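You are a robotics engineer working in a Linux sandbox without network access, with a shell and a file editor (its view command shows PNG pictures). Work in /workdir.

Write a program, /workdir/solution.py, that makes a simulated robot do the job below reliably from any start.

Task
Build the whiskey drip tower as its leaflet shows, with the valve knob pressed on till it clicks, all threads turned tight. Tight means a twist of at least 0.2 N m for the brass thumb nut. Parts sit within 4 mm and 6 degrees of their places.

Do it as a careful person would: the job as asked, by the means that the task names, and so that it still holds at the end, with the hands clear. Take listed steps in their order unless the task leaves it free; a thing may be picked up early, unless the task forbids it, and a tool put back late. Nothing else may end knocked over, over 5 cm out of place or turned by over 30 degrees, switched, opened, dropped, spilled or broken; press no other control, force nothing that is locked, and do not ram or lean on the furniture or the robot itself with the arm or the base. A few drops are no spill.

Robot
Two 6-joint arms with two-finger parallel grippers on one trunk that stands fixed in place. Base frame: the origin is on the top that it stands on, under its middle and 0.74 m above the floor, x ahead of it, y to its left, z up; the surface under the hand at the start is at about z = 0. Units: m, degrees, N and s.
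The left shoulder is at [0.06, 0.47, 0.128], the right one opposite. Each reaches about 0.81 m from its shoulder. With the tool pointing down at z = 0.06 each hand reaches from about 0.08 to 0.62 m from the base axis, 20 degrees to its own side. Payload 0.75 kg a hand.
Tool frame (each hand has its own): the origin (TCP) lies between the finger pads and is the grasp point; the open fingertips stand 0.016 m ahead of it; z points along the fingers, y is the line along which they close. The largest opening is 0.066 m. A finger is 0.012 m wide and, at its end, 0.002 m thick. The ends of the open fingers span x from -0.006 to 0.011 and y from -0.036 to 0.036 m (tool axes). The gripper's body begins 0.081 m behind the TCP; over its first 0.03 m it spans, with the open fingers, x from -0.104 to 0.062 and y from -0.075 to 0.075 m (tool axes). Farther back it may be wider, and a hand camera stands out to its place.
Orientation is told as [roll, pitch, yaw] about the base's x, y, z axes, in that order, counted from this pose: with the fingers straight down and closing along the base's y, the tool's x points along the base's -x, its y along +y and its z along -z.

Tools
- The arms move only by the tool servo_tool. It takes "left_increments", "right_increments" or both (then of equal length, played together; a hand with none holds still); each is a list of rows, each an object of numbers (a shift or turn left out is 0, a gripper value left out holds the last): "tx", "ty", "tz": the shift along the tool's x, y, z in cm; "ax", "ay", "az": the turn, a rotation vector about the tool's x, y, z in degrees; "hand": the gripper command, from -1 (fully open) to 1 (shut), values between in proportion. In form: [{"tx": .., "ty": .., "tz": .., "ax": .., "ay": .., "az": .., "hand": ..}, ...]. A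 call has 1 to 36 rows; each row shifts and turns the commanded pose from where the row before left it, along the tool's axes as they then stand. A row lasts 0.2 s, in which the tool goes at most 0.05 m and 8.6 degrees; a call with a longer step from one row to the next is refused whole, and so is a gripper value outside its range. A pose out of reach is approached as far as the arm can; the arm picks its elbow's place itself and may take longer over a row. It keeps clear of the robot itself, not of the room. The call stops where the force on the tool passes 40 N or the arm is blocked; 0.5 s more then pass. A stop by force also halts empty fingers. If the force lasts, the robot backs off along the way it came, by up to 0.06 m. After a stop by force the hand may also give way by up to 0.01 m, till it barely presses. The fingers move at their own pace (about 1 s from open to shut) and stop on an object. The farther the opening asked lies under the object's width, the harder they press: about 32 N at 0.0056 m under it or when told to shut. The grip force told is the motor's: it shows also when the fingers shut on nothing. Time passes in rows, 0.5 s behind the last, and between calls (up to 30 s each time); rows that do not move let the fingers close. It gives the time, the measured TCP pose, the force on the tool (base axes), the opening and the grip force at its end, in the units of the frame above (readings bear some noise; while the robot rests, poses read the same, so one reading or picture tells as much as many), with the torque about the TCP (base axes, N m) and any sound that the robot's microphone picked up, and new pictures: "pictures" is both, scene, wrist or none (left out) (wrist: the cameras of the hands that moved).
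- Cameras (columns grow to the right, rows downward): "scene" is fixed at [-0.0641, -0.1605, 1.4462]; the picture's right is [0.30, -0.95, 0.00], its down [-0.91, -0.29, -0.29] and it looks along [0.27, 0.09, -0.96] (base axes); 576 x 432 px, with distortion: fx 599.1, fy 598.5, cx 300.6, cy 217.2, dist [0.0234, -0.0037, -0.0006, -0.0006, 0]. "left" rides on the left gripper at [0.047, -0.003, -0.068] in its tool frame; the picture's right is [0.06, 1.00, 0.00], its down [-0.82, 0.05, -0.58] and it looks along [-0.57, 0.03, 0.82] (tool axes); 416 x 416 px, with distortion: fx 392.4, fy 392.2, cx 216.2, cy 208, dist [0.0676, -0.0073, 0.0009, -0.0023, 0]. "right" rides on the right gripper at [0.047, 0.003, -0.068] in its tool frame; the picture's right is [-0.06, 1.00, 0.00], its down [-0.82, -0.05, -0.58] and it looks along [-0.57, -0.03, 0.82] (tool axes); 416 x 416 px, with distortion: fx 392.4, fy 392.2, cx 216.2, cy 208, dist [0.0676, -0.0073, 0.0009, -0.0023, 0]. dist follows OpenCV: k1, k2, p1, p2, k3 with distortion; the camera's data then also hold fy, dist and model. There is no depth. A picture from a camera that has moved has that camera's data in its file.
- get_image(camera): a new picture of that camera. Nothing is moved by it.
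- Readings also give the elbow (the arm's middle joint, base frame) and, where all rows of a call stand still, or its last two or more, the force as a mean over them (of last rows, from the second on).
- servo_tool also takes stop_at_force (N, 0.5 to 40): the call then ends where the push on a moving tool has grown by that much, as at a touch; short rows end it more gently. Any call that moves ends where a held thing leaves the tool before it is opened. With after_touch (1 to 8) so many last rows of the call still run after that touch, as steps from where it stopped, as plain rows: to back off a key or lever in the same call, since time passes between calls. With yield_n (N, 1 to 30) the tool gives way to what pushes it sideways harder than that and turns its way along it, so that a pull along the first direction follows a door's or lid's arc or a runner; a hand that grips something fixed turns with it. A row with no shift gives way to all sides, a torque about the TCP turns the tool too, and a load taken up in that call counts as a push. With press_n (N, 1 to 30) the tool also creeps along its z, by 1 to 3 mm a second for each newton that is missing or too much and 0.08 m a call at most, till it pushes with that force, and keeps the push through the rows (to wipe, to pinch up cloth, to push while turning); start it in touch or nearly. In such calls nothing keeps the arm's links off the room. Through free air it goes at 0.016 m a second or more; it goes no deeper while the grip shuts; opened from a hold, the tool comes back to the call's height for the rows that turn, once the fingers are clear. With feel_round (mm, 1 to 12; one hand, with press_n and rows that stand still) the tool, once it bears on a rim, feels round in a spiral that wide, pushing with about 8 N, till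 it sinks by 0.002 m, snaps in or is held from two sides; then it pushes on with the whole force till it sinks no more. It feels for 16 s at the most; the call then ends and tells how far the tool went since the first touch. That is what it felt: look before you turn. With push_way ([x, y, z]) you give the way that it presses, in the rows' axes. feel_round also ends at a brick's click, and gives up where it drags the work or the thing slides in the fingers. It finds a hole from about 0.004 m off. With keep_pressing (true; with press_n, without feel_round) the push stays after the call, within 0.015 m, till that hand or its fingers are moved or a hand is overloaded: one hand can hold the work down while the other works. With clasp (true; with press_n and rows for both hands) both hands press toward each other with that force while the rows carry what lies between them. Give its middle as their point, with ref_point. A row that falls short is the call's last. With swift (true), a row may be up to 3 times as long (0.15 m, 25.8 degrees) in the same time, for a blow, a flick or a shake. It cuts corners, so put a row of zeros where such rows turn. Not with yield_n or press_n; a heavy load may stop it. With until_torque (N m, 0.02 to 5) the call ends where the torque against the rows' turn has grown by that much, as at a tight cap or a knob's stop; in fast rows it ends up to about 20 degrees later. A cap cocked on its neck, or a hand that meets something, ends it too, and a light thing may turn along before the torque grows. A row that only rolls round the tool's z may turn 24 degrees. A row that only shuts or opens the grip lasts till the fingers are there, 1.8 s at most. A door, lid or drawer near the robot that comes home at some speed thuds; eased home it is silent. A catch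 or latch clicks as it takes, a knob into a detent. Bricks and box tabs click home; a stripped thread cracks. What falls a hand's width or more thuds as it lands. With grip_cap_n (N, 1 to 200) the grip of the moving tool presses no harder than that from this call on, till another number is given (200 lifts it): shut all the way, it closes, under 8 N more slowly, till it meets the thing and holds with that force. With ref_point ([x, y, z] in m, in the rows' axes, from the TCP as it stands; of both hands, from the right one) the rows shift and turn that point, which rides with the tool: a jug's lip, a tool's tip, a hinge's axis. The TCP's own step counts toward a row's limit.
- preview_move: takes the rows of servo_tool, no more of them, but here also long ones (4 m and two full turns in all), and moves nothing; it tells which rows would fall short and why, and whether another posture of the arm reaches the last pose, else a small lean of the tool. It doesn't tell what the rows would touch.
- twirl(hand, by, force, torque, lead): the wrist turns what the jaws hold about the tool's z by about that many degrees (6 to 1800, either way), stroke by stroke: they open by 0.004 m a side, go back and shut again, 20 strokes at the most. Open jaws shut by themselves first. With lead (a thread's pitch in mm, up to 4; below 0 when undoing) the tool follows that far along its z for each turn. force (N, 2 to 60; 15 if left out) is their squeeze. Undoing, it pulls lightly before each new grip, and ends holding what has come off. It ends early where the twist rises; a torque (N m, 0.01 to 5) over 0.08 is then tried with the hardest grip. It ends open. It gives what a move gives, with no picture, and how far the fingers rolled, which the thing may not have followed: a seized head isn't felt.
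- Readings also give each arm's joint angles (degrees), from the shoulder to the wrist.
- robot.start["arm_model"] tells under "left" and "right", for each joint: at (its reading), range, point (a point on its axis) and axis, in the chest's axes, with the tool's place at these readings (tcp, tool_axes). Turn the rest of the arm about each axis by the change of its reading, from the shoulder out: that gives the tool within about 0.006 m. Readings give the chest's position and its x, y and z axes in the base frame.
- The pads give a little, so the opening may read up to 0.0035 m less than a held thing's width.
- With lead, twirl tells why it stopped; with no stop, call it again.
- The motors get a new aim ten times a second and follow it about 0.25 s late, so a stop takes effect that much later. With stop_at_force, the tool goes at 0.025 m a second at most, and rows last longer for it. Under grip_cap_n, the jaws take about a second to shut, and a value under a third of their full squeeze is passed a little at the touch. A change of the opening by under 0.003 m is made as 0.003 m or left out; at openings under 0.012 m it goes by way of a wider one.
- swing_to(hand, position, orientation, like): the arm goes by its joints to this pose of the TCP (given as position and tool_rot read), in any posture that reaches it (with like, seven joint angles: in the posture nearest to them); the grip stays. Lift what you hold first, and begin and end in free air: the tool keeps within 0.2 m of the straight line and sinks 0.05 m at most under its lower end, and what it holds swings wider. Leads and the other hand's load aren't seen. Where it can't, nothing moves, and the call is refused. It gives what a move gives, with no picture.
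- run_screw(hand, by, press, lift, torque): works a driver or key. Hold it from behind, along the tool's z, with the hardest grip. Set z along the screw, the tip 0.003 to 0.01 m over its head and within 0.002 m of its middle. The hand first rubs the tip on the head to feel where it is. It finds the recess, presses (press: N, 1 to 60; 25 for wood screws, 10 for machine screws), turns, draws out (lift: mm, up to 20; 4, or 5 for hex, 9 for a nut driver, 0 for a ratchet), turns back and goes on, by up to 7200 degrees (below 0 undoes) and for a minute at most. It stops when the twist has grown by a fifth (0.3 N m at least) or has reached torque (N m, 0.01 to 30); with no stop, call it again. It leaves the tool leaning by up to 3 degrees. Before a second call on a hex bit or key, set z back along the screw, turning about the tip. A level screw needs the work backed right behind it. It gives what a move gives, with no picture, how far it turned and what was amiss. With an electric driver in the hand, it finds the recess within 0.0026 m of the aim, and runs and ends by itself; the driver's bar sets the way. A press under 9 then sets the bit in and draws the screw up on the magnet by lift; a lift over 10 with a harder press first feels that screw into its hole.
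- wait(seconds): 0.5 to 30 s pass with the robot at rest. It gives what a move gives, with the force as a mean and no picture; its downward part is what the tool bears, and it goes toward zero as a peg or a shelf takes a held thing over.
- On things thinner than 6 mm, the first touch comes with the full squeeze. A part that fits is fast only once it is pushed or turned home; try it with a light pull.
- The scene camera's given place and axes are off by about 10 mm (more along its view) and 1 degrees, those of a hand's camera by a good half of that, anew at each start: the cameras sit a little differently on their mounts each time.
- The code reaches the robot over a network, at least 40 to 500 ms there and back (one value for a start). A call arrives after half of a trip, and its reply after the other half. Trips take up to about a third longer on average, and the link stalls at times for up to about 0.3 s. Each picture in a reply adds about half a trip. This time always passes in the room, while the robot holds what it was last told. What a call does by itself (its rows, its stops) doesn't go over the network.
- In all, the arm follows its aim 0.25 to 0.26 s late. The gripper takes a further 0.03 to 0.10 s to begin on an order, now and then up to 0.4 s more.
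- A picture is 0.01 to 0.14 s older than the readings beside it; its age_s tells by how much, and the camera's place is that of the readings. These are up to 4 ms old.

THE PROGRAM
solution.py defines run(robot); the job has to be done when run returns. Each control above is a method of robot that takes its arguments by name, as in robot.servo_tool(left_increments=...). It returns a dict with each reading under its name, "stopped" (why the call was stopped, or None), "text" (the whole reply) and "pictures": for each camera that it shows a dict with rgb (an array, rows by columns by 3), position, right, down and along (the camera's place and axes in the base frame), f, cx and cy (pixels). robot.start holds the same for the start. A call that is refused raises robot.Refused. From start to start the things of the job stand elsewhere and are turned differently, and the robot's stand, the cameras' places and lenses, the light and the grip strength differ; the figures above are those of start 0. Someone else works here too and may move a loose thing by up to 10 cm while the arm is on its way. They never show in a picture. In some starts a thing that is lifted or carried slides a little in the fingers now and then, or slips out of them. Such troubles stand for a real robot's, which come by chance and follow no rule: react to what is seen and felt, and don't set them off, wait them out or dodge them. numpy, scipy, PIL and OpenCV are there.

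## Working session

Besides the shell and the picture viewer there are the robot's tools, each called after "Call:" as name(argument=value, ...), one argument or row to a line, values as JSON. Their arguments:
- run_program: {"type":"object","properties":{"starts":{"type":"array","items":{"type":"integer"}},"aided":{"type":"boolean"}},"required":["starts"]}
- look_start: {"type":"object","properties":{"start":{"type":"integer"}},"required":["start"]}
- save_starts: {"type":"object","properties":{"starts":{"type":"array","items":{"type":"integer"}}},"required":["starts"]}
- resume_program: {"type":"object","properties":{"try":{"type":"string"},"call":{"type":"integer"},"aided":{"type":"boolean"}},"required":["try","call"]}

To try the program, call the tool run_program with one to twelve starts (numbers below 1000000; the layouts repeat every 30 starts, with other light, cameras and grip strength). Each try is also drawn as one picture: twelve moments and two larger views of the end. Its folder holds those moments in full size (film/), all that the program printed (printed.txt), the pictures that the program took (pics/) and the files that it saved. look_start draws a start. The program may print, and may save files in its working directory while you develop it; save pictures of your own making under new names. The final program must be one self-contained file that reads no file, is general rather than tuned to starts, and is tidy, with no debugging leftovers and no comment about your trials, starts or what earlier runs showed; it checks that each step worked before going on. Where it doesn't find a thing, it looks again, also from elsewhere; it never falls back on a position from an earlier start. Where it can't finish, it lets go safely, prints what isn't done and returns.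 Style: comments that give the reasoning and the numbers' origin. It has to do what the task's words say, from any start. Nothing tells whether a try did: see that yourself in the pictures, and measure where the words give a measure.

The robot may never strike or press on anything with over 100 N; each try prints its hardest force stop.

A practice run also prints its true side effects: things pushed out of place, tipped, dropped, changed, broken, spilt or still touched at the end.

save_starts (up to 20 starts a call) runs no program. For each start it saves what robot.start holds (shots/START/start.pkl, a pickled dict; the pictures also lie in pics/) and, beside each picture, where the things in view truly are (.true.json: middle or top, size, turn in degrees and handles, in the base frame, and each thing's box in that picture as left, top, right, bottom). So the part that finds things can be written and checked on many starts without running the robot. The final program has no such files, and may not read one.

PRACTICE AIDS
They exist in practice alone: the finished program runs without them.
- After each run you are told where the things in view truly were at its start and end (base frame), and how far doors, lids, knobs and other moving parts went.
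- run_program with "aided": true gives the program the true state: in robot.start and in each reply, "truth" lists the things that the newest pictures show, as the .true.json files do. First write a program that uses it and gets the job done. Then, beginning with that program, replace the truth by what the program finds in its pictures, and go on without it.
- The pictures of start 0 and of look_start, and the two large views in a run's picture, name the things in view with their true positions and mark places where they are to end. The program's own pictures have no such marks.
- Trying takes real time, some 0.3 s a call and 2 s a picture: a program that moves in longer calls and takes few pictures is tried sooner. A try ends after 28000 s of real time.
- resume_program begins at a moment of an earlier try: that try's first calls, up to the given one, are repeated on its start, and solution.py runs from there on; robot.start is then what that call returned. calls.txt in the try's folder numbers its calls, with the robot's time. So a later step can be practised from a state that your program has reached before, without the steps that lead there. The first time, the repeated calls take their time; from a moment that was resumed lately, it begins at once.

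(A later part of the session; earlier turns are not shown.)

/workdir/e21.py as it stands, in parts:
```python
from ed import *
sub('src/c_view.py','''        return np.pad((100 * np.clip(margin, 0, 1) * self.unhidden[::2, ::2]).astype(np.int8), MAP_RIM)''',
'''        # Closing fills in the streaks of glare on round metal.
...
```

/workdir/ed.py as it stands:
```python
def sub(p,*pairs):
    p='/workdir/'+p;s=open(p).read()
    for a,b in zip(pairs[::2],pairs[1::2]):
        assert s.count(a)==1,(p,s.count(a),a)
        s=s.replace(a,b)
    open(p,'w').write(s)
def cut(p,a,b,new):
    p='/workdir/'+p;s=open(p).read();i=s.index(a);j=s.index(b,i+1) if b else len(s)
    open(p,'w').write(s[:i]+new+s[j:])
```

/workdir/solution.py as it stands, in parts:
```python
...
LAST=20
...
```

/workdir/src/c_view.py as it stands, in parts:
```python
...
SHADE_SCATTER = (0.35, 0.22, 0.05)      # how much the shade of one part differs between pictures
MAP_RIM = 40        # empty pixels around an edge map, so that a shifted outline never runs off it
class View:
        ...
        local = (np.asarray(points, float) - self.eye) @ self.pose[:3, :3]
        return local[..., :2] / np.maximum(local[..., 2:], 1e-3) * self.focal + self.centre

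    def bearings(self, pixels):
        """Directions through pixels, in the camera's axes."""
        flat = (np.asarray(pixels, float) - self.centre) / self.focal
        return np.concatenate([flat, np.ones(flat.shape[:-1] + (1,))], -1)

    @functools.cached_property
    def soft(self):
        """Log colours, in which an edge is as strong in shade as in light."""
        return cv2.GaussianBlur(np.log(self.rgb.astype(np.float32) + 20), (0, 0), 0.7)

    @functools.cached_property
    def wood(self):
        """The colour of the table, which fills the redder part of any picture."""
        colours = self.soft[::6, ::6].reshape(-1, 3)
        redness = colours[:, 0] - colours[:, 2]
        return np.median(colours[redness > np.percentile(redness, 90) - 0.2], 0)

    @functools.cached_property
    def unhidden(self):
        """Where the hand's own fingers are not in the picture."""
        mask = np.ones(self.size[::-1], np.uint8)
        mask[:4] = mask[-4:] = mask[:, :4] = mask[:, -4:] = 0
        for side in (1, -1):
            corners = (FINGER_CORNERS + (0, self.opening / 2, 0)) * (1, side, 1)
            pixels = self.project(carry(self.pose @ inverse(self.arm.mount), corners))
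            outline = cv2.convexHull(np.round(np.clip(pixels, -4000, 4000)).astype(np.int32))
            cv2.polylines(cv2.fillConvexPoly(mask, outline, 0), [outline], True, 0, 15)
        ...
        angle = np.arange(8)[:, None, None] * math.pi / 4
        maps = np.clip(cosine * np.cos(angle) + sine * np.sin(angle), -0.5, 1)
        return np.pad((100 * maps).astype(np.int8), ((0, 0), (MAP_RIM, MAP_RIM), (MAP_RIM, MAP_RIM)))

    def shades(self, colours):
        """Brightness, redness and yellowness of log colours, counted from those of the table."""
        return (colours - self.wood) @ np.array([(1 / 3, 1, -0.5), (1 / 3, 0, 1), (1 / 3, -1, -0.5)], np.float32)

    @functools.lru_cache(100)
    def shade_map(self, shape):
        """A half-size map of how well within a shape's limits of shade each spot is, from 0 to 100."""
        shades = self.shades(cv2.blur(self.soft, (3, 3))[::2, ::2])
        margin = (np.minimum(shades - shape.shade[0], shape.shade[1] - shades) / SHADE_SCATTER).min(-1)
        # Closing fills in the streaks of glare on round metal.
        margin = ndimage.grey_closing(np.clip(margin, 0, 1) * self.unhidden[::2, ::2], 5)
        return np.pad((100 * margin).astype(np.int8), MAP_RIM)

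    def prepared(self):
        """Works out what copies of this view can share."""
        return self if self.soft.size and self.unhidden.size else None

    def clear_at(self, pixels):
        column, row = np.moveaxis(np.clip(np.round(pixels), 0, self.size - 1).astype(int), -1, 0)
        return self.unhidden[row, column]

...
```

```bash
cd /workdir && cat src/n_act.py
```

```text
# ---------------------------------------------------------------- taking and fitting parts

HOVER = 12 * MM     # how far over the first possible touch a part is lined up
# Where a load is offered, one try after the other: x and y in mm, and a turn in degrees for a deck.
# The tightest fits take it within about 0.8 mm, and pictures tell their place about as well.
OFFERS = [(0, 0, 0), (1, 0, 0.4), (-0.5, 0.9, -0.4), (-0.5, -0.9, 0.4),
          (0, 0, 0), (0.6, 1, 0.4), (-1.2, 0, -0.4), (0.6, -1, -0.4)]
RUB = 1.6 * MM
# The parts that may sit tight, and after how many offers they are pushed; the spreader often binds on its stem.
PUSHED_FROM = {SPREADER: 0, KNOB: 2, LID: 3}
COLLAR = 8.5 * MM   # how far over their seats the collars of jar and tank meet the rim of a deck's hole or a stand


class Step:
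    """Where a part goes: on or into `onto`, at `spot` and `height` (mm, the foot's axes).

    `gates` are the heights at which its underside has to get past an edge, and above `clear` it is in the open.
    """

    def __init__(self, shape, onto, spot, height, gates, clear=None):
        self.shape, self.onto, self.spot = shape, onto, np.array([*spot, height]) * MM
        self.gates = [(gate - height) * MM for gate in gates]
        self.clear = ((clear or gates[0]) - height) * MM


class Fitter(Planner):
    def __init__(self, robot):
        super().__init__(robot)
        self.placed = {}    # for each step, the part that was put there

    def fitted(self, shape):
        """The highest part of a shape in the tower."""
        return max((part for part in self.room.parts if part.shape is shape and part.fitted),
                   key=lambda part: part.pose[2, 3])

    def pick(self, plan):
        """Grips a part. Tells whether it did; it does not if the part no longer lies as was planned for."""
        arm, part, grasp, planned = plan.arm, plan.part, plan.grasp, plan.part.pose

        def shifted():
            return length(carry(part.pose - planned, [(0, 0, 0), (0, 0, 0.06)])).max()

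        def best_tool():
            # A grasp at the edge of what can be done is kept if the part is within a picture's error of where it was.
            for pose in (part.pose, planned) if shifted() < 3 * MM else (part.pose,):
                tools, cost = self.pick_costs(arm, part, pose, [grasp])
                if np.isfinite(cost.min()):
                    return tools[0, cost.argmin()]
            raise NoWay("the grasp chosen does not suit the %s as it lies" % part.shape.name)

        def as_planned(view):
            views.append(view)
            self.refit(part, views)
            if part.astray or part.pose[:3, 2] @ planned[:3, 2] < math.cos(25 * DEG):
                self.study(part, views[-1:])
                if not part.astray and shifted() < 5 * MM:
                    raise NoWay("the %s does not show from where the plan has the hand" % part.shape.name)
                return False
            return True

        # The first look is from some 45 degrees off the one that the hand will have just before it takes the part.
        sight = (best_tool() @ arm.mount)[:3, 2]
        arm.grip(OPEN)
        first = self.look_at(arm, part.middle, (0.18, 0.24) if part.shape.round else (0.26, 0.32), (40, 55, 75),
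                             without=[part], prefer=lambda _, sights: 3 * (sights @ sight - 0.7) ** 2)
        views = []
        if first and not as_planned(first):
            return False
        aimed = best_tool()
        arm.grip(grasp.opening)
        self.room.travel(arm, arm.joints_for(aimed @ frame((0, 0, -RUN_IN))))
        if not as_planned(arm.look()):
            return False
        tool = self.tool_on(part.shape, part.pose, grasp.tool, aimed)
        relative = inverse(part.pose) @ tool
        arm.arrive(tool @ frame((0, 0, -0.028)), tool[:3, 2])
        # From here until it is in the hand, a trouble may well have pushed the part.
        part.astray = True
        arm.go_on(tool, stop_at_force=25)
        if length(arm.tool[:3, 3] - tool[:3, 3]) > 3.5 * MM:
            arm.arrive(tool, tool[:3, 2], 1.2 * MM)
        if length(arm.tool[:3, 3] - tool[:3, 3]) > 6 * MM:
            raise Trouble("the hand does not get to the %s" % part.shape.name)
        arm.grip(0)
        say('   gripped %.1f' % (arm.width / MM), arm.link.reading[arm.name + '_grip_force'], (arm.tool[:3, 3] - tool[:3, 3]) / MM) #D
        # The pads bring the part to their middle, and square to them.
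        middle = carry(inverse(relative), (0, 0, 0.01))
        slide = (carry(inverse(arm.tool) @ part.pose, middle) - carry(inverse(relative), middle)) * (1, 0, 1)
        arm.load, arm.grasp, arm.hold = part, grasp, frame(slide) @ inverse(relative)
        part.astray = part.studied = False
        if not arm.holding:
            raise Trouble("the fingers did not close on the %s as they should" % part.shape.name)
        return True

    def find_load(self, arm, own, others=()):
        """Finds how the load sits, and tells whether it shows well; it may have slid down between the pads, swung
        about their axis or got cocked. The hand's own picture tells little of a turn, so that is left to the others."""
        shape, grip = arm.load.shape, own.tool @ frame((0, 0, 0.01))
        down = unit(own.tool[2, 1] * own.tool[:3, 1] - UP) @ own.tool[:3, :3]

        def tried(move, shift, swing, cock, blur):
            pose = grip @ move @ inverse(grip) @ own.tool @ arm.hold
            twist = np.array([cock, swing if others else 0.4, cock]) * DEG
            return fit([Guess(shape, pose, (shift, 0.8 * MM, shift), twist, own.tool[:3, :3],
                              self.hiding(arm.load) if others else (), (grip[:3, 3], 1))],
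                       [own, *others], blur, [0] + [2 * MM] * len(others))[0]

        # The load is taken to have moved far only if that fits clearly better.
        best = tried(np.eye(4), 1 * MM, 2, 1, (0, 3, 1.5, 0.8))
        kept = best.score
        slides = [frame(slide * down) for slide in np.arange(0, 0.06 if shape in SLENDER else MM, 8 * MM)]
        swings = [frame(rotation=turn(1, swing * DEG)) for swing in range(-75, 76, 10) if others]
        cocks = [nudge(np.r_[0, 0, 0, spin] * DEG) for spin in itertools.product((-12, 0, 12), repeat=3) if others]
        for moves, cock in ((slides, 1), (swings, 1), (cocks, 4)):
            for move in moves:
                guess = tried(move, 3 * MM, 5, cock, (0, 6, 3, 1.5, 0.8))
                if (guess.score > max(best.score, kept + 0.04 + 0.02 * cock) and guess.shows(0.5)
                        and distances(grip[None, :3, 3], shape.solids(guess.pose)) < 6 * MM):
                    best = guess
            if best.shows(0.8):
                break
        change = inverse(own.tool) @ best.pose @ inverse(arm.hold) #D
        say('   in hand', carry(change, (0, 0, 0.01)) / MM - (0, 0, 10), rotation_vector(change[:3, :3]) / DEG, 'score %.2f %.2f' % (kept, best.score), len(others)) #D
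        shot('hand', fit.views, [best], grip[:3, 3]) #D
        if best.shows(0.4):
            arm.hold = inverse(own.tool) @ best.pose
        return best.shows(0.6)

    def in_hand(self, arm, closely=False):
        """Checks the load in the hand's own picture and, if asked to or if that leaves a doubt, from the side."""
        if not arm.holding:
            raise Trouble("the %s has left the hand" % arm.load.shape.name)
        if closely or not self.find_load(arm, arm.look()):
            other = self.other(arm)
            others = self.watch(other, carry(arm.tool @ arm.hold, arm.load.shape.middle), [arm.load], (0.2, 0.25))
            self.park(other)
            self.find_load(arm, arm.look(), others)

    @staticmethod
    def tool_on(shape, pose, relative, near):
        """The tool's pose with a part at `pose`; about a round part it is turned to stand about as in `near`."""
        if shape.round:
            rest = inverse(pose) @ near @ inverse(relative)
            pose = pose @ turn_pose(math.atan2(rest[1, 0] - rest[0, 1], rest[0, 0] + rest[1, 1]))
        return pose @ relative

    def tool_over(self, arm, seat, near):
        return self.tool_on(arm.load.shape, seat, inverse(arm.hold), near)

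    def bring(self, arm, place, closely=False):
        """Carries the load to above a place; gives the tool's pose with it there."""
        for last in (False, True):
            near, cost = self.best_tool(arm, place)
            if not np.isfinite(cost):
                raise NoWay("the %s cannot be put there as it is held" % arm.load.shape.name)
            above = raised(near, place.entry + 0.026)
            if length((above - arm.tool)[:3, 3]) > 0.02 or abs(arm.joints_for(above) - arm.joints).max() > 12 * DEG:
                self.room.travel(arm, arm.joints_for(above))
            if not last:
                self.in_hand(arm, closely)
        return near

    def measure(self, arm, step):
        """Finds the load and what it goes onto in the same pictures.

        Gives the seat as this arm finds it, or None if the load is not in the hand as was thought.
        """
        onto, load, other = self.fitted(step.onto), arm.load, self.other(arm)
        for last in (False, True):
            seat = self.seat_of(step)
            point = seat[:3, 3] + step.clear * UP
            others = self.watch(other, point + 0.008 * UP, [load],
                                (0.16, 0.2, 0.25) if load.shape.round else (0.22, 0.28))
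            own = arm.look()
            held = Guess(load.shape, own.tool @ arm.hold, 1.5 * MM, 2 * DEG, hiding=self.hiding(load))
            cover = [] if load.shape.glassy else load.shape.solids(held.pose)
            target = Guess(onto.shape, onto.pose, (1.5 * MM, 1.5 * MM, 0.8 * MM), (0.2 * DEG, 0.2 * DEG, 0.5 * DEG),
                           hiding=self.hiding(onto) + cover, focus=(point, 0.045 if load.shape.round else 0.1))
            fit([held, target], [own] + others, slack=[0] + [2 * MM] * len(others))
            found = target.pose @ inverse(onto.pose) @ seat
            shift = carry(found, step.clear * UP) - point
            say('   measure: load-entry', (held.pose[:3, 3] - point - shift) / MM, 'tilt', held.pose[:2, 2] / DEG, 'seat moved', shift / MM, 'scores %.2f %.2f' % (held.score, target.score), [round(yaw_of(v.pose[:, [2, 0, 1]]) / DEG) for v in [own] + others], '' if load.shape.round else 'yaw %.2f' % (wrap(yaw_of(held.pose) - yaw_of(found)) / DEG)) #D
            shot('measure', fit.views, [held, target], point) #D
            # A slender load that has slid along itself still shows a good half of its edges where they were.
            hold, sure = inverse(own.tool) @ held.pose, held.shows(0.85 if load.shape in SLENDER else 0.6)
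            if not sure:
                self.find_load(arm, own, others)
                sure = held.shows(0.6) and length((arm.hold - hold)[:3, 3]) < 5 * MM
            if sure:
                arm.hold = hold
            if last or target.shows(0.66) and length(shift[:2]) < 2.8 * MM:
                break
            self.find_tower(other)
        self.park(other)
        if not target.shows(0.4) and onto is not self.foot:
            onto.fitted, onto.astray = False, True
            raise Trouble("the %s does not show in its place" % onto.shape.name)
        if not sure:
            return None
        # What it goes onto may lean a little, but the load is offered upright.
        return frame(seat[:3, 3] + shift, turn(2, yaw_of(found))) if target.shows(0.4) else seat

    def height_over(self, arm, seat):
        return (arm.tool @ arm.hold)[2, 3] - seat[2, 3]

    def line_up(self, arm, step, place):
        """Brings the load over its place; gives the seat as this arm finds it, or None if the load has slid."""
        near = self.bring(arm, place)
        arm.arrive(raised(self.tool_over(arm, place.pose, near), step.clear + HOVER), -UP, 1.5 * MM)
        seat = self.measure(arm, step)
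        if seat is not None and step.clear > step.gates[0]:
            arm.glide(raised(self.tool_over(arm, seat, near), step.clear + HOVER))
        return seat

    def push(self, arm, seat, until, most):
        """Pushes a tight load down, with 4 N more each time that it hardly gives, until it clicks or is `until` over
        its seat."""
        force, line = 4, raised(arm.tool, -self.height_over(arm, seat))
        while force <= most and (height := self.height_over(arm, seat)) > until and not self.link.clicked:
            arm.bear_down(force, raised(line, height))
            say('      bear', force, ((arm.tool @ arm.hold)[:3, 3] - seat[:3, 3]) / MM, 'tilt %.1f' % (tilt_of(arm.tool @ arm.hold) / DEG), 'F', arm.force) #D
            if self.height_over(arm, seat) > height - 1.2 * MM:
                force += 4
        arm.bear_down(0, arm.tool)

    def pass_gate(self, arm, seat, gate, guided):
        """Takes the load down past a height at which it may land on an edge; tells whether it got past.

        It is aimed only 8 mm lower, which the soft arm makes a push of 5 to 12 N. After a miss it is rubbed round
        a small circle, pushed if it may be a tight fit, and then offered again at other spots.
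        """
        near, past = arm.tool, max(gate - 4 * MM, 3 * MM)
        for count, (x, y, yaw) in enumerate(OFFERS if guided else OFFERS[:4]):
            line = self.tool_over(arm, frame((x * MM, y * MM, 0)) @ seat @ turn_pose(yaw * DEG), near)
            if guided:
                arm.edge_down(raised(line, gate + 2.5 * MM))
            else:
                arm.arrive(raised(line, gate + 4 * MM), -UP)
            under = raised(line, max(gate - 8 * MM, -1 * MM))
            arm.go_on(under, 2.5 * MM)
            if self.height_over(arm, seat) > past:
                self.shaken = True
                circle = turn(2, np.arange(15) * 30 * DEG)[..., 0] * RUB
                arm.go_through(np.array([under, *frame(circle) @ under, under]))
                say('      rub', arm.miss(under) / MM, 'F', arm.force) #D
            if self.height_over(arm, seat) > past and gate < 0.02 and count >= PUSHED_FROM.get(arm.load.shape, np.inf):
                self.push(arm, seat, past, 16 if count == 0 else 24)
            if self.height_over(arm, seat) < past:
                return True
            say('    gate %.1f missed, height %.1f' % (gate / MM, self.height_over(arm, seat) / MM)) #D
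        return False

    def lift_off(self, arm, step):
        """Takes a load straight up until it is in the open."""
        arm.glide(raised(arm.tool, max(step.clear + 0.02 - self.height_over(arm, self.seat_of(step)), 0.01)))

    def lower(self, arm, seat, fall):
        """Takes a guided load down to `fall` over its seat, in pieces, so that a jam is noticed before it is forced;
        tells whether it got there."""
        def left():
            return self.height_over(arm, seat) - fall

        def freed():
            # A load that has slid down in the fingers is there sooner than was thought.
            self.in_hand(arm)
            return left() < 3.5 * MM or self.pass_gate(arm, seat, left() + fall, True)

        jams = 0
        while (before := left()) > 6 * MM:
            arm.go_on(raised(arm.goal, -min(before - 2 * MM, 0.012)))
            if left() > 6 * MM and (left() > before - 3 * MM or arm.miss(arm.goal)[2] < -6 * MM):
                jams += 1
                if jams > 3 or not freed():
                    return False
        for force in () if fall else (4, 8):
            arm.press(-UP, force)
            if left() < 2.5 * MM or not freed():
                break
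        say('   lowered to %.1f' % (left() / MM)) #D
        return left() < (6 * MM if fall else 3.5 * MM)

    def withdraw(self, arm):
        """Takes an empty hand away from what is between or next to its fingers, in straight pieces, into the open."""
        for _ in range(4):
            tool = arm.tool
            back = -unit(tool[:3, 2] * (1, 1, 0))
            ways = (-tool[:3, 2], UP, UP - tool[:3, 2], back, back + 0.3 * UP)
            goals = [frame(0.04 * unit(way)) @ tool for way in ways]
            gaps = [self.room.gaps(arm, arm.joints_for(between(tool, goal, 5 * MM, DEG)[1:])) for goal in goals]
            best = np.argmax([gap.min() + 0.1 * gap.mean() for gap in gaps])
            if gaps[best][-1] < self.room.gaps(arm, arm.joints) or gaps[best].min() < -0.5:
                return
            arm.glide(goals[best], 0.012)
            if gaps[best][-1] > 0.018:
                return

    def clear_away(self):
        for arm in self.arms:
            if self.room.gaps(arm, arm.joints) < 0.015:
                self.withdraw(arm)
            self.park(arm)

    def release(self, arm):
        """Opens the fingers so that they are as far from the load as from anything else."""
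        part, plays = arm.load, np.array([8, 13, 18, 26]) * MM
        part.pose = arm.tool @ arm.hold
        openings = np.minimum(arm.grasp.width + plays, OPEN)
        room = [min(self.room.gaps(arm, arm.joints, opening=opening, without=[part]), (opening - arm.grasp.width) / 2)
                + 0.05 * opening for opening in openings]
        arm.grip(openings[np.argmax(room)] if part.shape.round else openings[1])
        arm.load = None
        return part

    def put_down(self, arm, place):
        # A slender part topples unless it is truly upright, which only a view from the side tells.
        shape = arm.load.shape
        goal = self.tool_over(arm, place.pose, self.bring(arm, place, shape in (*SLENDER, JAR, TANK)))
        arm.arrive(raised(goal, place.entry + 6 * MM), -UP, 1.2 * MM)
        if place.entry:
            self.pass_gate(arm, place.pose, COLLAR, False)
        else:
            arm.go_on(raised(goal, 1 * MM))
        arm.press(-UP, 2)
        part = self.release(arm)
        part.astray = True
        self.withdraw(arm)
        self.refit(part, [arm.look()])

    def inspect(self, step, part, arm, seat=None):
        """Whether pictures show a part on its seat, to 3 mm and 4 degrees; if so it counts as fitted.

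        If the arm has just measured the seat, one picture from where it stands may do.
        """
        views = [arm.look()] if seat is not None else []
        for closely in (False, True) if views else (True,):
            if closely:
                seat = self.seat_of(step)
                views += self.watch(arm, carry(seat, part.shape.height * UP), [part], (0.16, 0.22, 0.28), (20, 35, 55))
            guess = fit([Guess(part.shape, seat, 2 * MM, 2 * DEG, hiding=self.hiding(part))], views)[0]
            off = carry(guess.pose, part.shape.middle) - carry(seat, part.shape.middle)
            say('   inspect', off / MM, 'tilt %.1f score %.2f' % (tilt_of(guess.pose) / DEG, guess.score)) #D
            shot('inspect', views, [guess]) #D
            # At the right height and upright, a part can only be on its seat, so sideways it is allowed the error
            # of the tower's own place as well.
            if (guess.shows(0.66) and guess.shows(0.58 if part.shape is FLASK else 0.25, views)
                    and length(off * ((0.5, 0.5, 1) if closely else 1)) < 3 * MM and tilt_of(guess.pose) < 4 * DEG):
                part.pose, part.fitted, part.astray = self.seat_of(step), True, False
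                self.placed[step] = part
                return True
        return False
```

```bash
cd /workdir && grep -n "133[0-4]\.\|132[7-9]\." runs/051_start197/calls.txt | cut -c1-400; sed -n 1,400p src/b_arm.py
```

```text
645:645 1327.5 s servo_tool
646:646 1329.7 s servo_tool
647:647 1331.4 s servo_tool
648:648 1332.4 s servo_tool
649:649 1333.8 s servo_tool
650:650 1334.8 s servo_tool


# ---------------------------------------------------------------- the arms

# Link lengths and joint ranges are those of robot.start["arm_model"], unwound to all joints at zero.
UPPER_ARM = np.array([0.05955, 0.0, 0.3])
FOREARM, HAND = 0.3, 0.1997
FULL_REACH = 0.601      # from shoulder to wrist, with the elbow at the end of the range below
# The ranges keep some degrees off the stops, off the stretched elbow (11 degrees) and off the
# straight wrist, where the robot's own solver could jump to another posture.
JOINT_LOW = np.array([-170, -95, 26, -165, 14, -171]) * DEG
JOINT_HIGH = np.array([170, 66, 172, 165, 122, 171]) * DEG
RUN_UP = np.array([0.6, 1.6, 1.4, 0.9, 1.0, 0.8]) * DEG     # enough to take each joint out of its sticking
STIFFNESS = np.array([290, 290, 310, 90, 115, 25])  # N m per radian: torque read over how far a joint trails
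OPEN = 0.066


def deadband(joints):
    """How far each joint's command has to lead before friction lets it follow.

    Measured by coming to the same posture from both sides. The shoulder's grows with the arm's weight on it.
    """
    elbow_reach = (turn(1, joints[1]) @ UPPER_ARM)[0]
    return np.array([0.14, np.clip(0.52 + 1.75 * elbow_reach, 0.25, 0.92), 0.36, 0.15, 0.2, 0.13]) * DEG


class Arm:
    """One arm: its true kinematics (found by calibration) and its moves in joint space."""

    def __init__(self, link, name):
        self.link, self.name = link, name
        self.side = 1.0 if name == "right" else -1.0
        self.shoulder = np.array([0.06, -0.47 * self.side, 0.128])
        self.offset = np.zeros(6)       # true joint angles less the read ones
        self.base = np.eye(4)           # small error in the place of the whole arm
        self.told_mount = inverse(self.read_pose()) @ told_camera(link.reading["pictures"][name])
        self.mount = self.told_mount    # the camera's true place in the tool's axes
        self.aim = self.joints          # the joints' command, leaving aside what holds up the arm's weight
        # The last pose arrived at, the way each joint came to it, and the trim of the aim that it took.
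        self.goal, self.sense, self.trim = self.tool, np.zeros(6), np.zeros(6)
        self.opening = OPEN             # the room that the fingers take up
        self.load = None                # the part in the hand
        self.hold = np.eye(4)           # its pose in the tool's axes
        self.grasp = None               # and how it was taken

    def chain(self, joints):
        """Elbow, wrist and tool pose of the ideal arm."""
        q = np.moveaxis(np.asarray(joints, float), -1, 0)
        axes = turn(2, self.side * q[0]) @ turn(1, q[1])
        elbow = self.shoulder + axes @ UPPER_ARM
        axes = axes @ turn(1, q[2])
        wrist = elbow + FOREARM * axes[..., 2]
        axes = axes @ turn(2, self.side * q[3]) @ turn(1, q[4]) @ turn(2, self.side * q[5])
        return elbow, wrist, frame(wrist + HAND * axes[..., 2], axes)

    def unchain(self, pose):
        """Joints of the ideal arm for a tool pose, elbow up; NaN where it is out of reach."""
        reach = pose[..., :3, 3] - HAND * pose[..., :3, 2] - self.shoulder
        upper, crook = length(UPPER_ARM), math.atan2(UPPER_ARM[0], UPPER_ARM[2])
        cosine = ((reach ** 2).sum(-1) - upper ** 2 - FOREARM ** 2) / (2 * upper * FOREARM)
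        bend = np.arccos(np.where(abs(cosine) <= 1, cosine, np.nan))
        waist = np.arctan2(reach[..., 1], reach[..., 0])
        lift = (np.arctan2(length(reach[..., :2]), reach[..., 2]) - crook
                - np.arctan2(FOREARM * np.sin(bend), upper + FOREARM * np.cos(bend)))
        rest = np.swapaxes(turn(2, waist) @ turn(1, lift + bend + crook), -1, -2) @ pose[..., :3, :3]
        return np.stack([self.side * waist, lift, bend + crook,
                         self.side * np.arctan2(rest[..., 1, 2], rest[..., 0, 2]),
                         np.arccos(np.clip(rest[..., 2, 2], -1, 1)),
                         self.side * np.arctan2(rest[..., 2, 1], -rest[..., 2, 0])], -1)

    def tool_at(self, joints):
        return self.base @ self.chain(joints + self.offset)[2]

    def joints_for(self, pose):
        return self.unchain(inverse(self.base) @ pose) - self.offset

    @staticmethod
    def in_range(joints, slack=0.0):
        """Whether postures keep to the ranges, with the block on the gripper off the forearm and the wrist off
        the waist's axis, where the waist's angle would be left to chance."""
        _, lift, elbow, _, bend, roll = np.moveaxis(joints, -1, 0)
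        outward = turn(1, lift)[..., 0, :] @ UPPER_ARM + FOREARM * np.sin(lift + elbow)
        return (((joints > JOINT_LOW - slack) & (joints < JOINT_HIGH + slack)).all(-1) & (outward > 0.08 - 0.3 * slack)
                & (bend < 102 * DEG + np.maximum(abs(roll) - 35 * DEG, 0) / 2 + slack))

    def read_pose(self):
        reading = self.link.reading
        angles = Rotation.from_euler("xyz", reading[self.name + "_tool_rot"], degrees=True)
        return frame(reading[self.name + "_position"], angles.as_matrix() @ np.diag([-1.0, 1.0, -1.0]))

    def finer_joints(self, pose):
        """The pose is told more finely than the joint angles, so take them from it where that agrees."""
        told = np.delete(self.link.reading[self.name + "_joint angles"], 2) * DEG
        joints = self.unchain(pose)
        return joints if (abs(joints - told) < 0.5 * DEG).all() else told

    @property
    def joints(self):
        return self.finer_joints(self.read_pose())

    @property
    def tool(self):
        return self.tool_at(self.joints)

    @property
    def width(self):
        return self.link.reading[self.name + "_grip_width"]

    @property
    def holding(self):
        """Whether the fingers stand as they should on the load; the pads give by up to 3.5 mm."""
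        return self.load is not None and -4.5 * MM < self.width - self.grasp.width < 2 * MM

    @property
    def force(self):
        return np.array(self.link.reading[self.name + "_wrist_force"])

    def twist_about(self, point):
        """The torque on the tool about the upright line through a point, friction included."""
        moment = self.link.reading[self.name + "_moment"]
        return (moment + np.cross(self.tool[:3, 3] - point, self.force))[2]

    def play(self, aims, **options):
        """Commands joint aims, one a row, counted on from the last aim."""
        poses, rows = self.chain(np.vstack([self.aim, aims]))[2], []
        for start, end in zip(poses, poses[1:]):
            # A row may go 0.05 m and turn 8.6 degrees.
            pieces = between(start, end, 0.048, 8.4 * DEG)
            for step in inverse(pieces[:-1]) @ pieces[1:]:
                values = np.r_[step[:3, 3] * 100, rotation_vector(step[:3, :3]) / DEG]
                rows.append(dict(zip(("tx", "ty", "tz", "ax", "ay", "az"), map(float, values))))
        for first in range(0, len(rows), 36):
            reading = self.link.call("servo_tool", **{self.name + "_increments": rows[first:first + 36]}, **options)
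            if reading["stopped"]:
                self.stay()
                raise Stopped("the %s arm was stopped: %s" % (self.name, reading["stopped"]))
        self.aim = np.array(aims[-1])
        track(self) #D

    @staticmethod
    def led(path, here, sense):
        """Aims for waypoints, with each joint led by its deadband in the sense (-1 to 1) that it last moved in."""
        aims = []
        for joints in path:
            moving = abs(joints - here) > 0.03 * DEG
            sense = np.where(moving, np.sign(joints - here), sense)
            here = np.where(moving, joints, here)
            aims.append(joints + sense * deadband(joints))
        return np.array(aims)

    def follow(self, path, **options):
        """Goes through joint waypoints. Any lag beyond the deadband is put down to sag and made up for."""
        here = self.joints
        sense = np.clip((self.aim - here) / deadband(here), -1, 1)
        self.aim = here + sense * deadband(here)
        self.play(self.led(path, here, sense), **options)

    def paced(self, corners, step=0.03, swing=6 * DEG):
        """Waypoints along a polyline in joint space, eased in and out so that the arm does not overshoot."""
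        corners = np.vstack([self.joints, corners])
        fine = np.vstack([np.linspace(a, b, 2 + int(abs(b - a).max() / DEG))[1:]
                          for a, b in zip(corners, corners[1:])])
        fine = np.vstack([corners[0], fine])
        poses = self.chain(fine)[2]
        steps = inverse(poses[:-1]) @ poses[1:]
        effort = np.maximum(length(steps[:, :3, 3]) / step, length(rotation_vector(steps[:, :3, :3])) / swing)
        effort = np.r_[0, np.cumsum(np.maximum(effort, abs(np.diff(fine, axis=0)).max(1) / (12 * DEG)) + 1e-9)]
        speeds = np.ones(math.ceil(effort[-1] + 0.9) + (effort[-1] > 1))
        speeds[0] = 0.6
        speeds[-1] = 0.3
        if len(speeds) > 2:
            speeds[-2] = 0.7
        marks = np.cumsum(speeds) / speeds.sum() * effort[-1]
        return np.stack([np.interp(marks, effort, column) for column in fine.T], -1)

    def straight(self, goal):
        """Joint waypoints that keep the tool on the straight way to a pose."""
        return self.joints_for(between(self.tool, goal, 0.01, 3 * DEG)[1:])

    def glide(self, goal, step=0.02, **options):
        """Moves the tool straight to a pose."""
        path = self.straight(goal)
        if not self.in_range(path, 3.5 * DEG).all() or abs(np.diff(np.vstack([self.joints, path]), axis=0)).max() > 1:
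            raise NoWay("the %s arm cannot follow a straight way" % self.name)
        self.follow(self.paced(path, step), **options)

    def miss(self, goal):
        """How far the underside of the load, or else the TCP, is from where it would be with the tool at a pose."""
        point = self.hold[:3, 3] if self.load else np.zeros(3)
        return carry(goal, point) - carry(self.tool, point)

    def arrive(self, goal, way, tolerance=0.7 * MM):
        """Brings the tool to rest at a pose, ready to go on along `way`.

        Friction stops a joint short by an amount that is hard to foresee but, to half a millimetre, the same
        after the same run-up. So the run-up is repeated, with the aim trimmed by the mean of what was missed.
        """
        end, start = self.joints_for(np.array([goal, frame(-0.014 * way) @ goal]))
        if not self.in_range(np.array([start, end]), 3 * DEG).all() or abs(end - self.joints).max() > 40 * DEG:
            raise NoWay("the %s arm cannot get there" % self.name)
        sense = np.where(end > start, 1, -1)
        first = start - sense * np.maximum(RUN_UP - abs(end - start), 0)
        trim = lead = sense * deadband(end)
        ramp = np.vstack([first - 2 * lead, np.linspace(first, end, 7)])
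        self.follow(self.paced([first], 0.02))
        for gain in (0.8, 0.55, 0.4, 0.3):
            self.play(ramp + trim)
            miss = self.miss(goal)
            say('      arrive', miss / MM) #D
            trim = trim + (0.9 if length(miss) > 2.5 * MM else gain) * (end - self.joints)
            if length(miss - way * (miss @ way)) < tolerance and abs(miss @ way) < 3 * tolerance:
                break
        # After a run-up each joint trails its command by just the deadband, which ties the aim to the joints again.
        self.trim = (end + trim - self.aim) / 2 + self.joints - end
        self.aim, self.goal, self.sense = self.joints + lead, goal, sense

    def edge_down(self, goal):
        """Like `arrive`, for a load that is on a rod and cannot be swung about: the run-up is straight up and down."""
        top = raised(goal, 9 * MM)
        for _ in range(4):
            self.go_through(np.vstack([between(self.goal, top, 6 * MM, DEG), between(top, goal, 2 * MM, DEG)[1:]]))
            miss = self.miss(goal)
            say('      edge', miss / MM, 'F', self.force) #D
            if length(miss * (1, 1, 0.3)) < 0.55 * MM:
                break
            self.trim = self.better_trim()

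    def go_through(self, poses, trims=None, **options):
        """Goes on from the last arrival, which is about the first pose, with its trim or with one for each row."""
        path = self.joints_for(poses)
        if not self.in_range(path, 4 * DEG).all():
            raise NoWay("the %s arm cannot go on" % self.name)
        aims = self.led(path[1:], path[0], self.sense)
        trims = [self.trim] if trims is None else trims
        self.play(aims + trims, **options)
        self.goal, self.sense, self.trim = poses[-1], np.sign(aims[-1] - path[-1]), trims[-1]

    def go_on(self, goal, step=0.008, **options):
        self.go_through(between(self.goal, goal, step, 5 * DEG), **options)
        say('      go_on', self.miss(goal) / MM, 'F', self.force) #D

    def better_trim(self):
        """The trim that would make up for about half of what the last move has missed its goal by.

        A tool that has stayed high may be bearing on something, so only a little of that miss counts.
        """
        held_up = max(-self.miss(self.goal)[2] - 2 * MM, 0)
        return self.trim + 0.6 * (self.joints_for(raised(self.goal, held_up)) - self.joints)

    def stay(self):
        """Takes the tool's present pose as the last arrival, after the robot has moved it by its own feeling."""
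        self.aim, self.goal = self.joints, self.tool
        self.trim = -self.sense * deadband(self.aim)

    def press(self, way, force, rows=4, **options):
        """Lets the robot creep along `way` until it pushes with a force."""
        before = self.tool #D
        reading = self.link.call("servo_tool", **{self.name + "_increments": [{"tz": 0.0}] * rows}, press_n=force,
                                 push_way=[float(part) for part in way @ self.tool[:3, :3]], **options)
        say('      press', (self.tool[:3, 3] - before[:3, 3]) / MM, 'F', self.force) #D
        self.stay()
        return reading

    def bear_down(self, force, pose):
        """Pushes the load straight down at its middle, from a pose at or next to the tool's own.

        The arm is far stiffer along the hand than across it, so aiming lower would push sideways as much as down.
        Instead each joint is wound up like a spring, by the torque that the force asks of it.
        """
        here = self.joints_for(pose)
        postures = np.vstack([here, here + 1e-4 * np.eye(6)])
        heights = carry(self.tool_at(postures) @ self.hold, [self.load.shape.middle])[:, 0, 2]
        wind = -force * (heights[1:] - heights[0]) / 1e-4 / STIFFNESS
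        self.play(np.linspace(self.aim, here + wind + np.clip(3 * wind, -deadband(here), deadband(here)), 6)[1:])

    def grip(self, opening, **options):
        """Sets the fingers to an opening; 0 shuts them on whatever lies between."""
        hand = float(np.clip(1 - 2 * opening / OPEN, -1, 1))
        self.link.call("servo_tool", **{self.name + "_increments": [{"hand": hand}]}, **options)
        self.opening = self.width

    def look(self):
        picture = self.link.robot.get_image(camera=self.name)["pictures"][self.name]
        joints = self.finer_joints(told_camera(picture) @ inverse(self.told_mount))
        return View(picture, self, joints)


class Link:
    """The robot and its latest readings."""

    def __init__(self, robot):
        self.robot, self.reading = robot, robot.start
        self.clicked = False    # whether a click has been heard since this was last cleared

    def call(self, control, **arguments):
        try:
            self.reading = getattr(self.robot, control)(**arguments)
        except self.robot.Refused as refusal:
            raise Trouble("%s was refused: %s" % (control, refusal))
        note(self.reading) #D
        self.clicked |= bool(re.search("heard.*(snap|click)", self.reading["text"]))
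        return self.reading
```

```bash
cd /workdir && cat > e30.py <<'EOF'
from ed import *
sub('src/c_view.py','''    @functools.lru_cache(100)
    def shade_map(self, shape):
        """A half-size map of how well within a shape's limits of shade each spot is, from 0 to 100."""
        shades = self.shades(cv2.blur(self.soft, (3, 3))[::2, ::2])
        margin = (np.minimum(shades - shape.shade[0], shape.shade[1] - shades) / SHADE_SCATTER).min(-1)
        # Closing fills in the streaks of glare on round metal.
        margin = ndimage.grey_closing(np.clip(margin, 0, 1) * self.unhidden[::2, ::2], 5)
        return np.pad((100 * margin).astype(np.int8), MAP_RIM)
''','''    @functools.cached_property
    def shade_maps(self):
        return {}

    def shade_map(self, shape):
        """A half-size map of how well within a shape's limits of shade each spot is, from 0 to 100."""
        if shape not in self.shade_maps:
            shades = self.shades(cv2.blur(self.soft, (3, 3))[::2, ::2])
            margin = (np.minimum(shades - shape.shade[0], shape.shade[1] - shades) / SHADE_SCATTER).min(-1)
            # Closing fills in the streaks of glare on round metal.
            margin = ndimage.grey_closing(np.clip(margin, 0, 1) * self.unhidden[::2, ::2], 5)
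            self.shade_maps[shape] = np.pad((100 * margin).astype(np.int8), MAP_RIM)
        return self.shade_maps[shape]
''')
EOF
PYTHONPATH=. python3 e30.py; grep -h "== keep" runs/051_start1{91,97,85}/log.txt | awk '{print $3,$4,$9,$10}' | tr '\n' ';' | cut -c1-2500; echo; cat src/p_job.py
```

```text
done 189.1 ['335', '302'];done0 285.6 ['335', '323'];done1 395.1 ['335', '323'];done2 488.1 ['335', '323'];done3 595.3 ['335', '323'];done4 686.0 ['335', '323'];done5 802.1 ['335', '327'];done6 881.6 ['335', '313'];done7 968.9 ['335', '313'];done8 1057.2 ['390', '318'];done9 1146.4 ['390', '317'];done10 1231.4 ['390', '314'];done11 1339.2 ['390', '318'];done12 1411.9 ['390', '321'];trouble 1437.8 ['390', '321'];done 284.7 ['344', '338'];done0 345.1 ['344', '338'];done1 436.2 ['344', '338'];done2 539.6 ['344', '338'];done3 643.3 ['344', '338'];done4 811.6 ['344', '338'];trouble 851.9 ['395', '324'];done5 1099.3 ['430', '370'];done6 1187.1 ['430', '366'];done7 1303.6 ['430', '366'];done8 1392.6 ['432', '370'];done9 1489.1 ['432', '368'];done10 1569.1 ['432', '345'];done11 1667.6 ['432', '321'];done12 1746.5 ['432', '325'];trouble 2304.8 ['432', '327'];done13 2384.6 ['432', '326'];done14 2808.3 ['432', '326'];trouble 2856.5 ['432', '314'];trouble 2964.3 ['432', '362'];done15 3714.7 ['536', '472'];done16 3800.8 ['536', '472'];done17 3880.6 ['536', '472'];done18 3956.3 ['536', '472'];done19 4026.4 ['536', '472'];done 188.7 ['333', '299'];done0 298.4 ['333', '320'];done1 417.9 ['333', '320'];done2 523.4 ['333', '320'];done3 636.3 ['333', '320'];done4 727.9 ['333', '320'];done5 829.7 ['333', '324'];done6 938.2 ['333', '312'];done7 1055.3 ['333', '317'];done8 1161.7 ['397', '321'];done9 1273.4 ['397', '319'];done10 1371.6 ['397', '320'];done11 1459.8 ['397', '319'];done12 1535.2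 ['397', '319'];done13 2136.9 ['397', '276'];done14 2518.6 ['397', '276'];done15 2896.1 ['397', '289'];done16 2983.7 ['397', '290'];done17 3054.6 ['397', '276'];done18 3135.5 ['397', '277'];done19 3218.3 ['397', '259'];



# ---------------------------------------------------------------- the job

# The leaflet's order. Heights follow from the parts' forms, counted from the table. A rod has two edges: its tip,
# and the end of its thread.
ROD = (250, 229.5)
STEPS = ([Step(FLASK, FOOT, (0, 0), 18, [24])] + [Step(SHORT, FOOT, rod, 18, ROD) for rod in ROD_PLACES]
         + [Step(DECK, FOOT, (0, 0), 106, ROD), Step(JAR, DECK, (0, 0), 92, [92 + COLLAR / MM], clear=114),
            Step(FILTER, JAR, (0, 0), 118, [162]), Step(BASKET, FILTER, (0, 0), 122, [194, 162], clear=196),
            Step(SPREADER, FILTER, (0, 0), 178, [194], clear=196)]
         + [Step(LONG, FOOT, rod, 114, ROD) for rod in ROD_PLACES] + [Step(DECK, FOOT, (0, 0), 222, ROD)]
         + [Step(NUT, FOOT, rod, 237, [250]) for rod in ROD_PLACES]
         + [Step(TANK, DECK, (0, 0), 208, [208 + COLLAR / MM], clear=230),
            Step(VALVE, TANK, (0, 0), 223, [232], clear=290), Step(LID, TANK, (0, 0), 283, [314, 304, 290]),
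            Step(KNOB, VALVE, (0, 0), 304, [314])])
TRIES = 8           # at one step, before the job is given up
PATIENCE = 8000     # seconds after which a trouble is not tried again; the whole job takes about 3500


class Builder(Turner):
    def __init__(self, robot):
        super().__init__(robot)
        self.secured = set()    # the steps whose nut is tight, or whose knob has clicked
        self.plan = None        # the one that is being carried out
        self.weighed = set()    # (step, part) for which it has been worked out whether the part is in the way

    def is_placed(self, step):
        return step in self.placed and self.placed[step].fitted

    def is_done(self, step):
        return self.is_placed(step) and (step in self.secured or step.shape not in (NUT, KNOB))

    def next_step(self):
        return next((step for step in STEPS if not self.is_done(step)), None)

    def over_tower(self, pose):
        return length((pose[:3, 3] - self.foot.pose[:3, 3])[:2]) < 0.085

    def set_aside(self, arm):
        """Puts the load down on the handiest free spot that there is a way to; upright, if the grasp allows that.
        If no spot is roomy enough, it goes back to where it came from."""
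        for on_side in (False, True):
            places = self.free_places(arm.load, on_side) or [Place(arm.load.pose)]
            for place in sorted(places, key=lambda place: self.best_tool(arm, place)[1])[:3]:
                with contextlib.suppress(NoWay):
                    return self.put_down(arm, place) if arm.load else None
        raise NoWay("the load cannot be put down")

    def calm(self, step, keep=False):
        """After a trouble: takes both hands away, and puts down what is held, unless it is kept for another go."""
        self.link.call("wait", seconds=1)
        self.shaken = True
        for arm in sorted(self.arms, key=lambda arm: arm.load is not None):
            arm.stay()
            if arm.holding and not (arm.load.shape is KNOB and self.link.clicked):
                height = self.height_over(arm, self.seat_of(step))
                if self.over_tower(arm.tool @ arm.hold) and height < step.clear + 0.01:
                    self.lift_off(arm, step)
                if keep:
                    continue
                self.set_aside(arm)
            elif arm.load:
                part, pose = arm.load, arm.tool @ arm.hold
                part.pose = self.seat_of(step) if self.over_tower(pose) else frame(pose[:3, 3] * (1, 1, 0))
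                part.astray, arm.load = True, None
                arm.grip(min(OPEN, arm.grasp.width + 0.008))
            elif arm.width < OPEN - 2 * MM and self.link.reading[arm.name + "_grip_force"] > 5:
                arm.grip(min(OPEN, arm.width + 0.01))
            if arm.tool[2, 3] < 0.15 or self.room.gaps(arm, arm.joints) < 0.015:
                self.withdraw(arm)
            self.park(arm)

    def find_caught(self, part, step, views):
        """Looks for a part at all heights of its way onto its seat: upright, or else askew."""
        seat, heights = self.seat_of(step), np.arange(0, step.clear + 0.004, 0.004)
        hiding = self.hiding(part)
        best = max((fit([Guess(part.shape, raised(seat, height), 2.5 * MM, 3 * DEG, hiding=hiding)], views)[0]
                    for height in heights), key=lambda guess: guess.score)
        say('   caught?', (best.pose - seat)[:3, 3] / MM, 'tilt %.1f score %.2f' % (tilt_of(best.pose) / DEG, best.score)) #D
        shot('caught', views, [best]) #D
        if best.shows(0.72) and best.shows(0.6, views):
            return Part(part.shape, best.pose)
        askew = likeliest(part.shape, tiles_in(views, seat[:3, 3] + heights[:, None] * UP), views,
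                          [each for each in self.room.known() if each.shape is part.shape])
        return Part(part.shape, askew[0].pose) if askew and askew[0].score > 0.55 else None

    def recover(self, part, step):
        """Finds a part that has gone astray: on its seat, caught on the way there, or lying about."""
        found, keep_out = None, []
        if part.shape is step.shape and self.over_tower(part.pose):
            arm, seat = self.nearer_arm(part.middle), self.seat_of(step)
            keep_out = [drum(seat, part.shape.radius + 0.01, 0, step.clear + part.shape.height)]
            self.room.unseen = keep_out
            try:
                self.find_tower(arm)
                if self.inspect(step, part, arm):
                    return
                span = step.clear + part.shape.height
                views = self.watch(arm, carry(self.seat_of(step), span / 2 * UP), [part],
                                   (0.3, 0.36) if span > 0.15 else (0.2, 0.26))
                self.park(arm)
            finally:
                self.room.unseen = []
            found = self.find_caught(part, step, views)
        found = found or self.search(part.shape, part.middle, keep_out)
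        self.room.parts.remove(part)
        self.take_in([found])

    def make_room(self, step):
        """Before a deck goes on: a plan to move away a part that it would hem in, if there is one."""
        for part in self.room.parts if step.shape is DECK else ():
            if (part.shape in GRASPS and part.shape is not DECK and not part.fitted and (step, part) not in self.weighed
                    and length((part.middle - self.foot.middle)[:2]) < 0.22):
                self.weighed.add((step, part))
                due = max(i for i, each in enumerate(STEPS) if each.shape is part.shape)
                if plan := self.hemmed_in(part, STEPS[:due]):
                    return plan
        return None

    def decide(self, step):
        """The next move. If there is none, the parts may not lie as was thought."""
        if not self.loose(step.shape):
            self.take_in([self.search(step.shape)])
        self.clear_away()
        with contextlib.suppress(NoWay):
            return self.make_room(step) or self.choose(step)
        for part in self.loose(step.shape):
            self.study(part)
            if part.astray:
                self.recover(part, step)
        return self.choose(step)

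    def advance(self, step):
        """Makes one move toward having a step's part on its seat."""
        for part in [part for part in self.room.parts if part.astray]:
            self.recover(part, step)
        if self.shaken:
            arm = min(self.arms, key=lambda arm: (arm.load is not None, length(arm.tool[:3, 3] - self.foot.middle)))
            self.find_tower(arm)
            self.park(arm)
        if self.is_placed(step):
            return
        if not any(arm.load for arm in self.arms):
            self.plan = plan = self.decide(step)
            say('  plan', plan.part.shape.name.split()[-1], plan.arm.name, 'lean', plan.grasp.lean, 'w', plan.grasp.width / MM, 'cost %.1f' % plan.cost, 'fall', plan.place.fall, 'from', plan.part.pose[:3, 3] / MM, '' if plan.place.final else ('RELAY', plan.place.pose[:3, 3] / MM)) #D
            self.link.clicked = False
            if not self.pick(plan):
                say('  MOVED') #D
                return
            if plan.place.final and self.carry_on(plan.arm, step, plan.place.fall):
                return
            plan.arm.glide(raised(plan.arm.tool, self.lift_for(plan.part, plan.arm.tool @ plan.arm.hold)))
        if self.plan.place.final:
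            self.install(self.plan.arm, step, self.plan.place.fall)
        else:
            self.put_down(self.plan.arm, self.plan.place)

    def attempt(self, step):
        for _ in range(7):
            self.advance(step)
            if self.is_placed(step):
                break
        else:
            raise Trouble("the %s cannot be taken as it has to be" % step.shape.name)
        self.plan = None
        if step.shape is NUT:
            self.tighten(self.placed[step])
        if step.shape is KNOB and not self.link.clicked:
            self.placed.pop(step).fitted = False
            raise Trouble("the knob sits on its stem but has not clicked")
        self.secured.add(step)

    def take_home(self, arm, step, seat, fall):
        """Takes a guided load the rest of its way and lets go; tells whether it did.

        One that jams high up is never let go, since it would perch or fall far. One that jams just over its seat is
        let go, to be taken afresh, since pulling it off could lift what it is wedged on.
        """
        if step.shape in (KNOB, SPREADER):
            # A push fit takes up to 25 N. Only its click tells that the knob is home.
            self.push(arm, seat, -0.01 if step.shape is KNOB else 0.5 * MM, 32 if step.shape is KNOB else 24)
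        elif not self.lower(arm, seat, fall) and self.height_over(arm, seat) > min(step.gates[-1] - 2 * MM, 0.015):
            return False
        part = self.release(arm)
        self.withdraw(arm)
        part.pose, part.astray = seat, True
        if not self.inspect(step, part, arm, seat):
            raise Trouble("the %s is not on its seat" % part.shape.name)
        return True

    def carry_on(self, arm, step, fall):
        """If the part just gripped was caught on the way to its seat, takes it on from there; tells whether it did."""
        pose, seat = arm.load.pose, self.seat_of(step)
        x, y, height = pose[:3, 3] - seat[:3, 3]
        return (math.hypot(x, y) < 5 * MM and -4 * MM < height < step.clear - MM and tilt_of(pose) < 10 * DEG
                and self.take_home(arm, step, frame(pose[:3, 3] - height * UP, turn(2, yaw_of(pose))), fall))

    def install(self, arm, step, fall):
        """Puts the load on its seat."""
        for _ in range(3):
            seat = self.line_up(arm, step, Place(self.seat_of(step), step.clear, fall))
            if seat is None:
                continue
            if (all(self.pass_gate(arm, seat, gate, guided=gate < step.gates[0]) for gate in step.gates)
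                    and self.take_home(arm, step, seat, fall)):
                return
            self.lift_off(arm, step)
        raise Trouble("the %s does not go on" % step.shape.name)

    def build(self):
        """Works at the first step that is not done, until all are or one has failed too often."""
        failures, troubled = dict.fromkeys(STEPS, 0), None
        while step := self.next_step():
            say('STEP', STEPS.index(step), step.shape.name, 't=%.0f' % self.link.reading['t']) #D
            if STEPS.index(step) >= LAST: return #D
            try:
                if troubled:
                    # Every other time the load stays in the hand, since putting it down has risks of its own.
                    self.calm(troubled, keep=troubled is step and failures[step] % 2 == 1)
                    troubled = None
                self.attempt(step)
                self.failed = []
                keep(self, 'done%d' % STEPS.index(step)) #D
            except Trouble as trouble:
                say('  TROUBLE', trouble) #D
                keep(self, 'trouble') #D
                troubled = troubled or step
                if self.plan and self.plan not in self.failed:
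                    self.failed.append(self.plan)
                failures[step] += 1
                if failures[step] == TRIES or self.link.reading["t"] > PATIENCE:
                    raise

    def stand_back(self):
        """Leaves both hands empty and clear, as far as that can still be done."""
        step = self.next_step() or STEPS[-1]
        for _ in range(3):
            with contextlib.suppress(Trouble):
                return self.calm(step)
        # With no way to a free spot, a load is eased down onto whatever is under it.
        for arm in self.arms:
            with contextlib.suppress(Trouble):
                while arm.load:
                    height = arm.tool[2, 3]
                    arm.press(-UP, 3, rows=15)
                    if arm.tool[2, 3] > height - 0.01:
                        self.release(arm)
                self.withdraw(arm)


def run(robot):
    builder = Builder(robot)
    try:
        builder.survey()
        builder.build()
    except Trouble as trouble:
        print("Giving up:", trouble)
    builder.stand_back()
    left = [step.shape.name for step in STEPS if not builder.is_done(step)]
    print("Not done: " + ", ".join(left) if left else "The drip tower is built.")
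```

```bash
cd /workdir && cat > fin.sh <<'EOF'
#!/bin/bash
cd /workdir; cat src/[a-y]_*.py | grep -v '#D$' > solution.py; python3 -m py_compile solution.py
grep -nE "say\(|shot\(|[^_.]keep\(|LAST|vdump|track\(|note\(|fit\.views|pickle|open\(" solution.py; wc -l solution.py; awk 'length>120' solution.py | wc -l
EOF
chmod +x fin.sh; ./fin.sh; python3 -m pyflakes solution.py 2>&1 | head; python3 chk.py | tail -2; sed -n 1,60p solution.py
```

```text
2805 solution.py
0
python3.13: No module named pyflakes
unused []
lines 2805 long 0
import collections
import contextlib
import copy
import functools
import itertools
import math
import re

import cv2
import numpy as np
from scipy import linalg, ndimage, optimize
from scipy.sparse import csgraph
from scipy.spatial.transform import Rotation

MM = 0.001
DEG = math.pi / 180
UP = np.array([0.0, 0.0, 1.0])


class Trouble(Exception):
    """A step went wrong; the caller may look again and have another go."""


class NoWay(Trouble):
    """No free way or grasp was found."""


class Stopped(Trouble):
    """The robot ended a move early: by force, by torque, or because the load left the hand."""


# ---------------------------------------------------------------- geometry

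def turn(axis, angle):
    """Rotation matrices about coordinate axis 0, 1 or 2, for one angle or an array of them."""
    angle = np.asarray(angle, float)
    i, j = (axis + 1) % 3, (axis + 2) % 3
    matrix = np.zeros(angle.shape + (3, 3))
    matrix[..., axis, axis] = 1
    matrix[..., i, i] = matrix[..., j, j] = np.cos(angle)
    matrix[..., j, i] = np.sin(angle)
    matrix[..., i, j] = -np.sin(angle)
    return matrix


def frame(position=(0, 0, 0), rotation=np.eye(3)):
    """4 x 4 poses from positions and rotation matrices (both may be stacks)."""
    position, rotation = np.asarray(position, float), np.asarray(rotation, float)
    pose = np.zeros(np.broadcast_shapes(position.shape[:-1], rotation.shape[:-2]) + (4, 4))
    pose[..., :3, :3] = rotation
    pose[..., :3, 3] = position
    pose[..., 3, 3] = 1
    return pose


def turn_pose(yaw):
    return frame(rotation=turn(2, yaw))


def inverse(pose):
```

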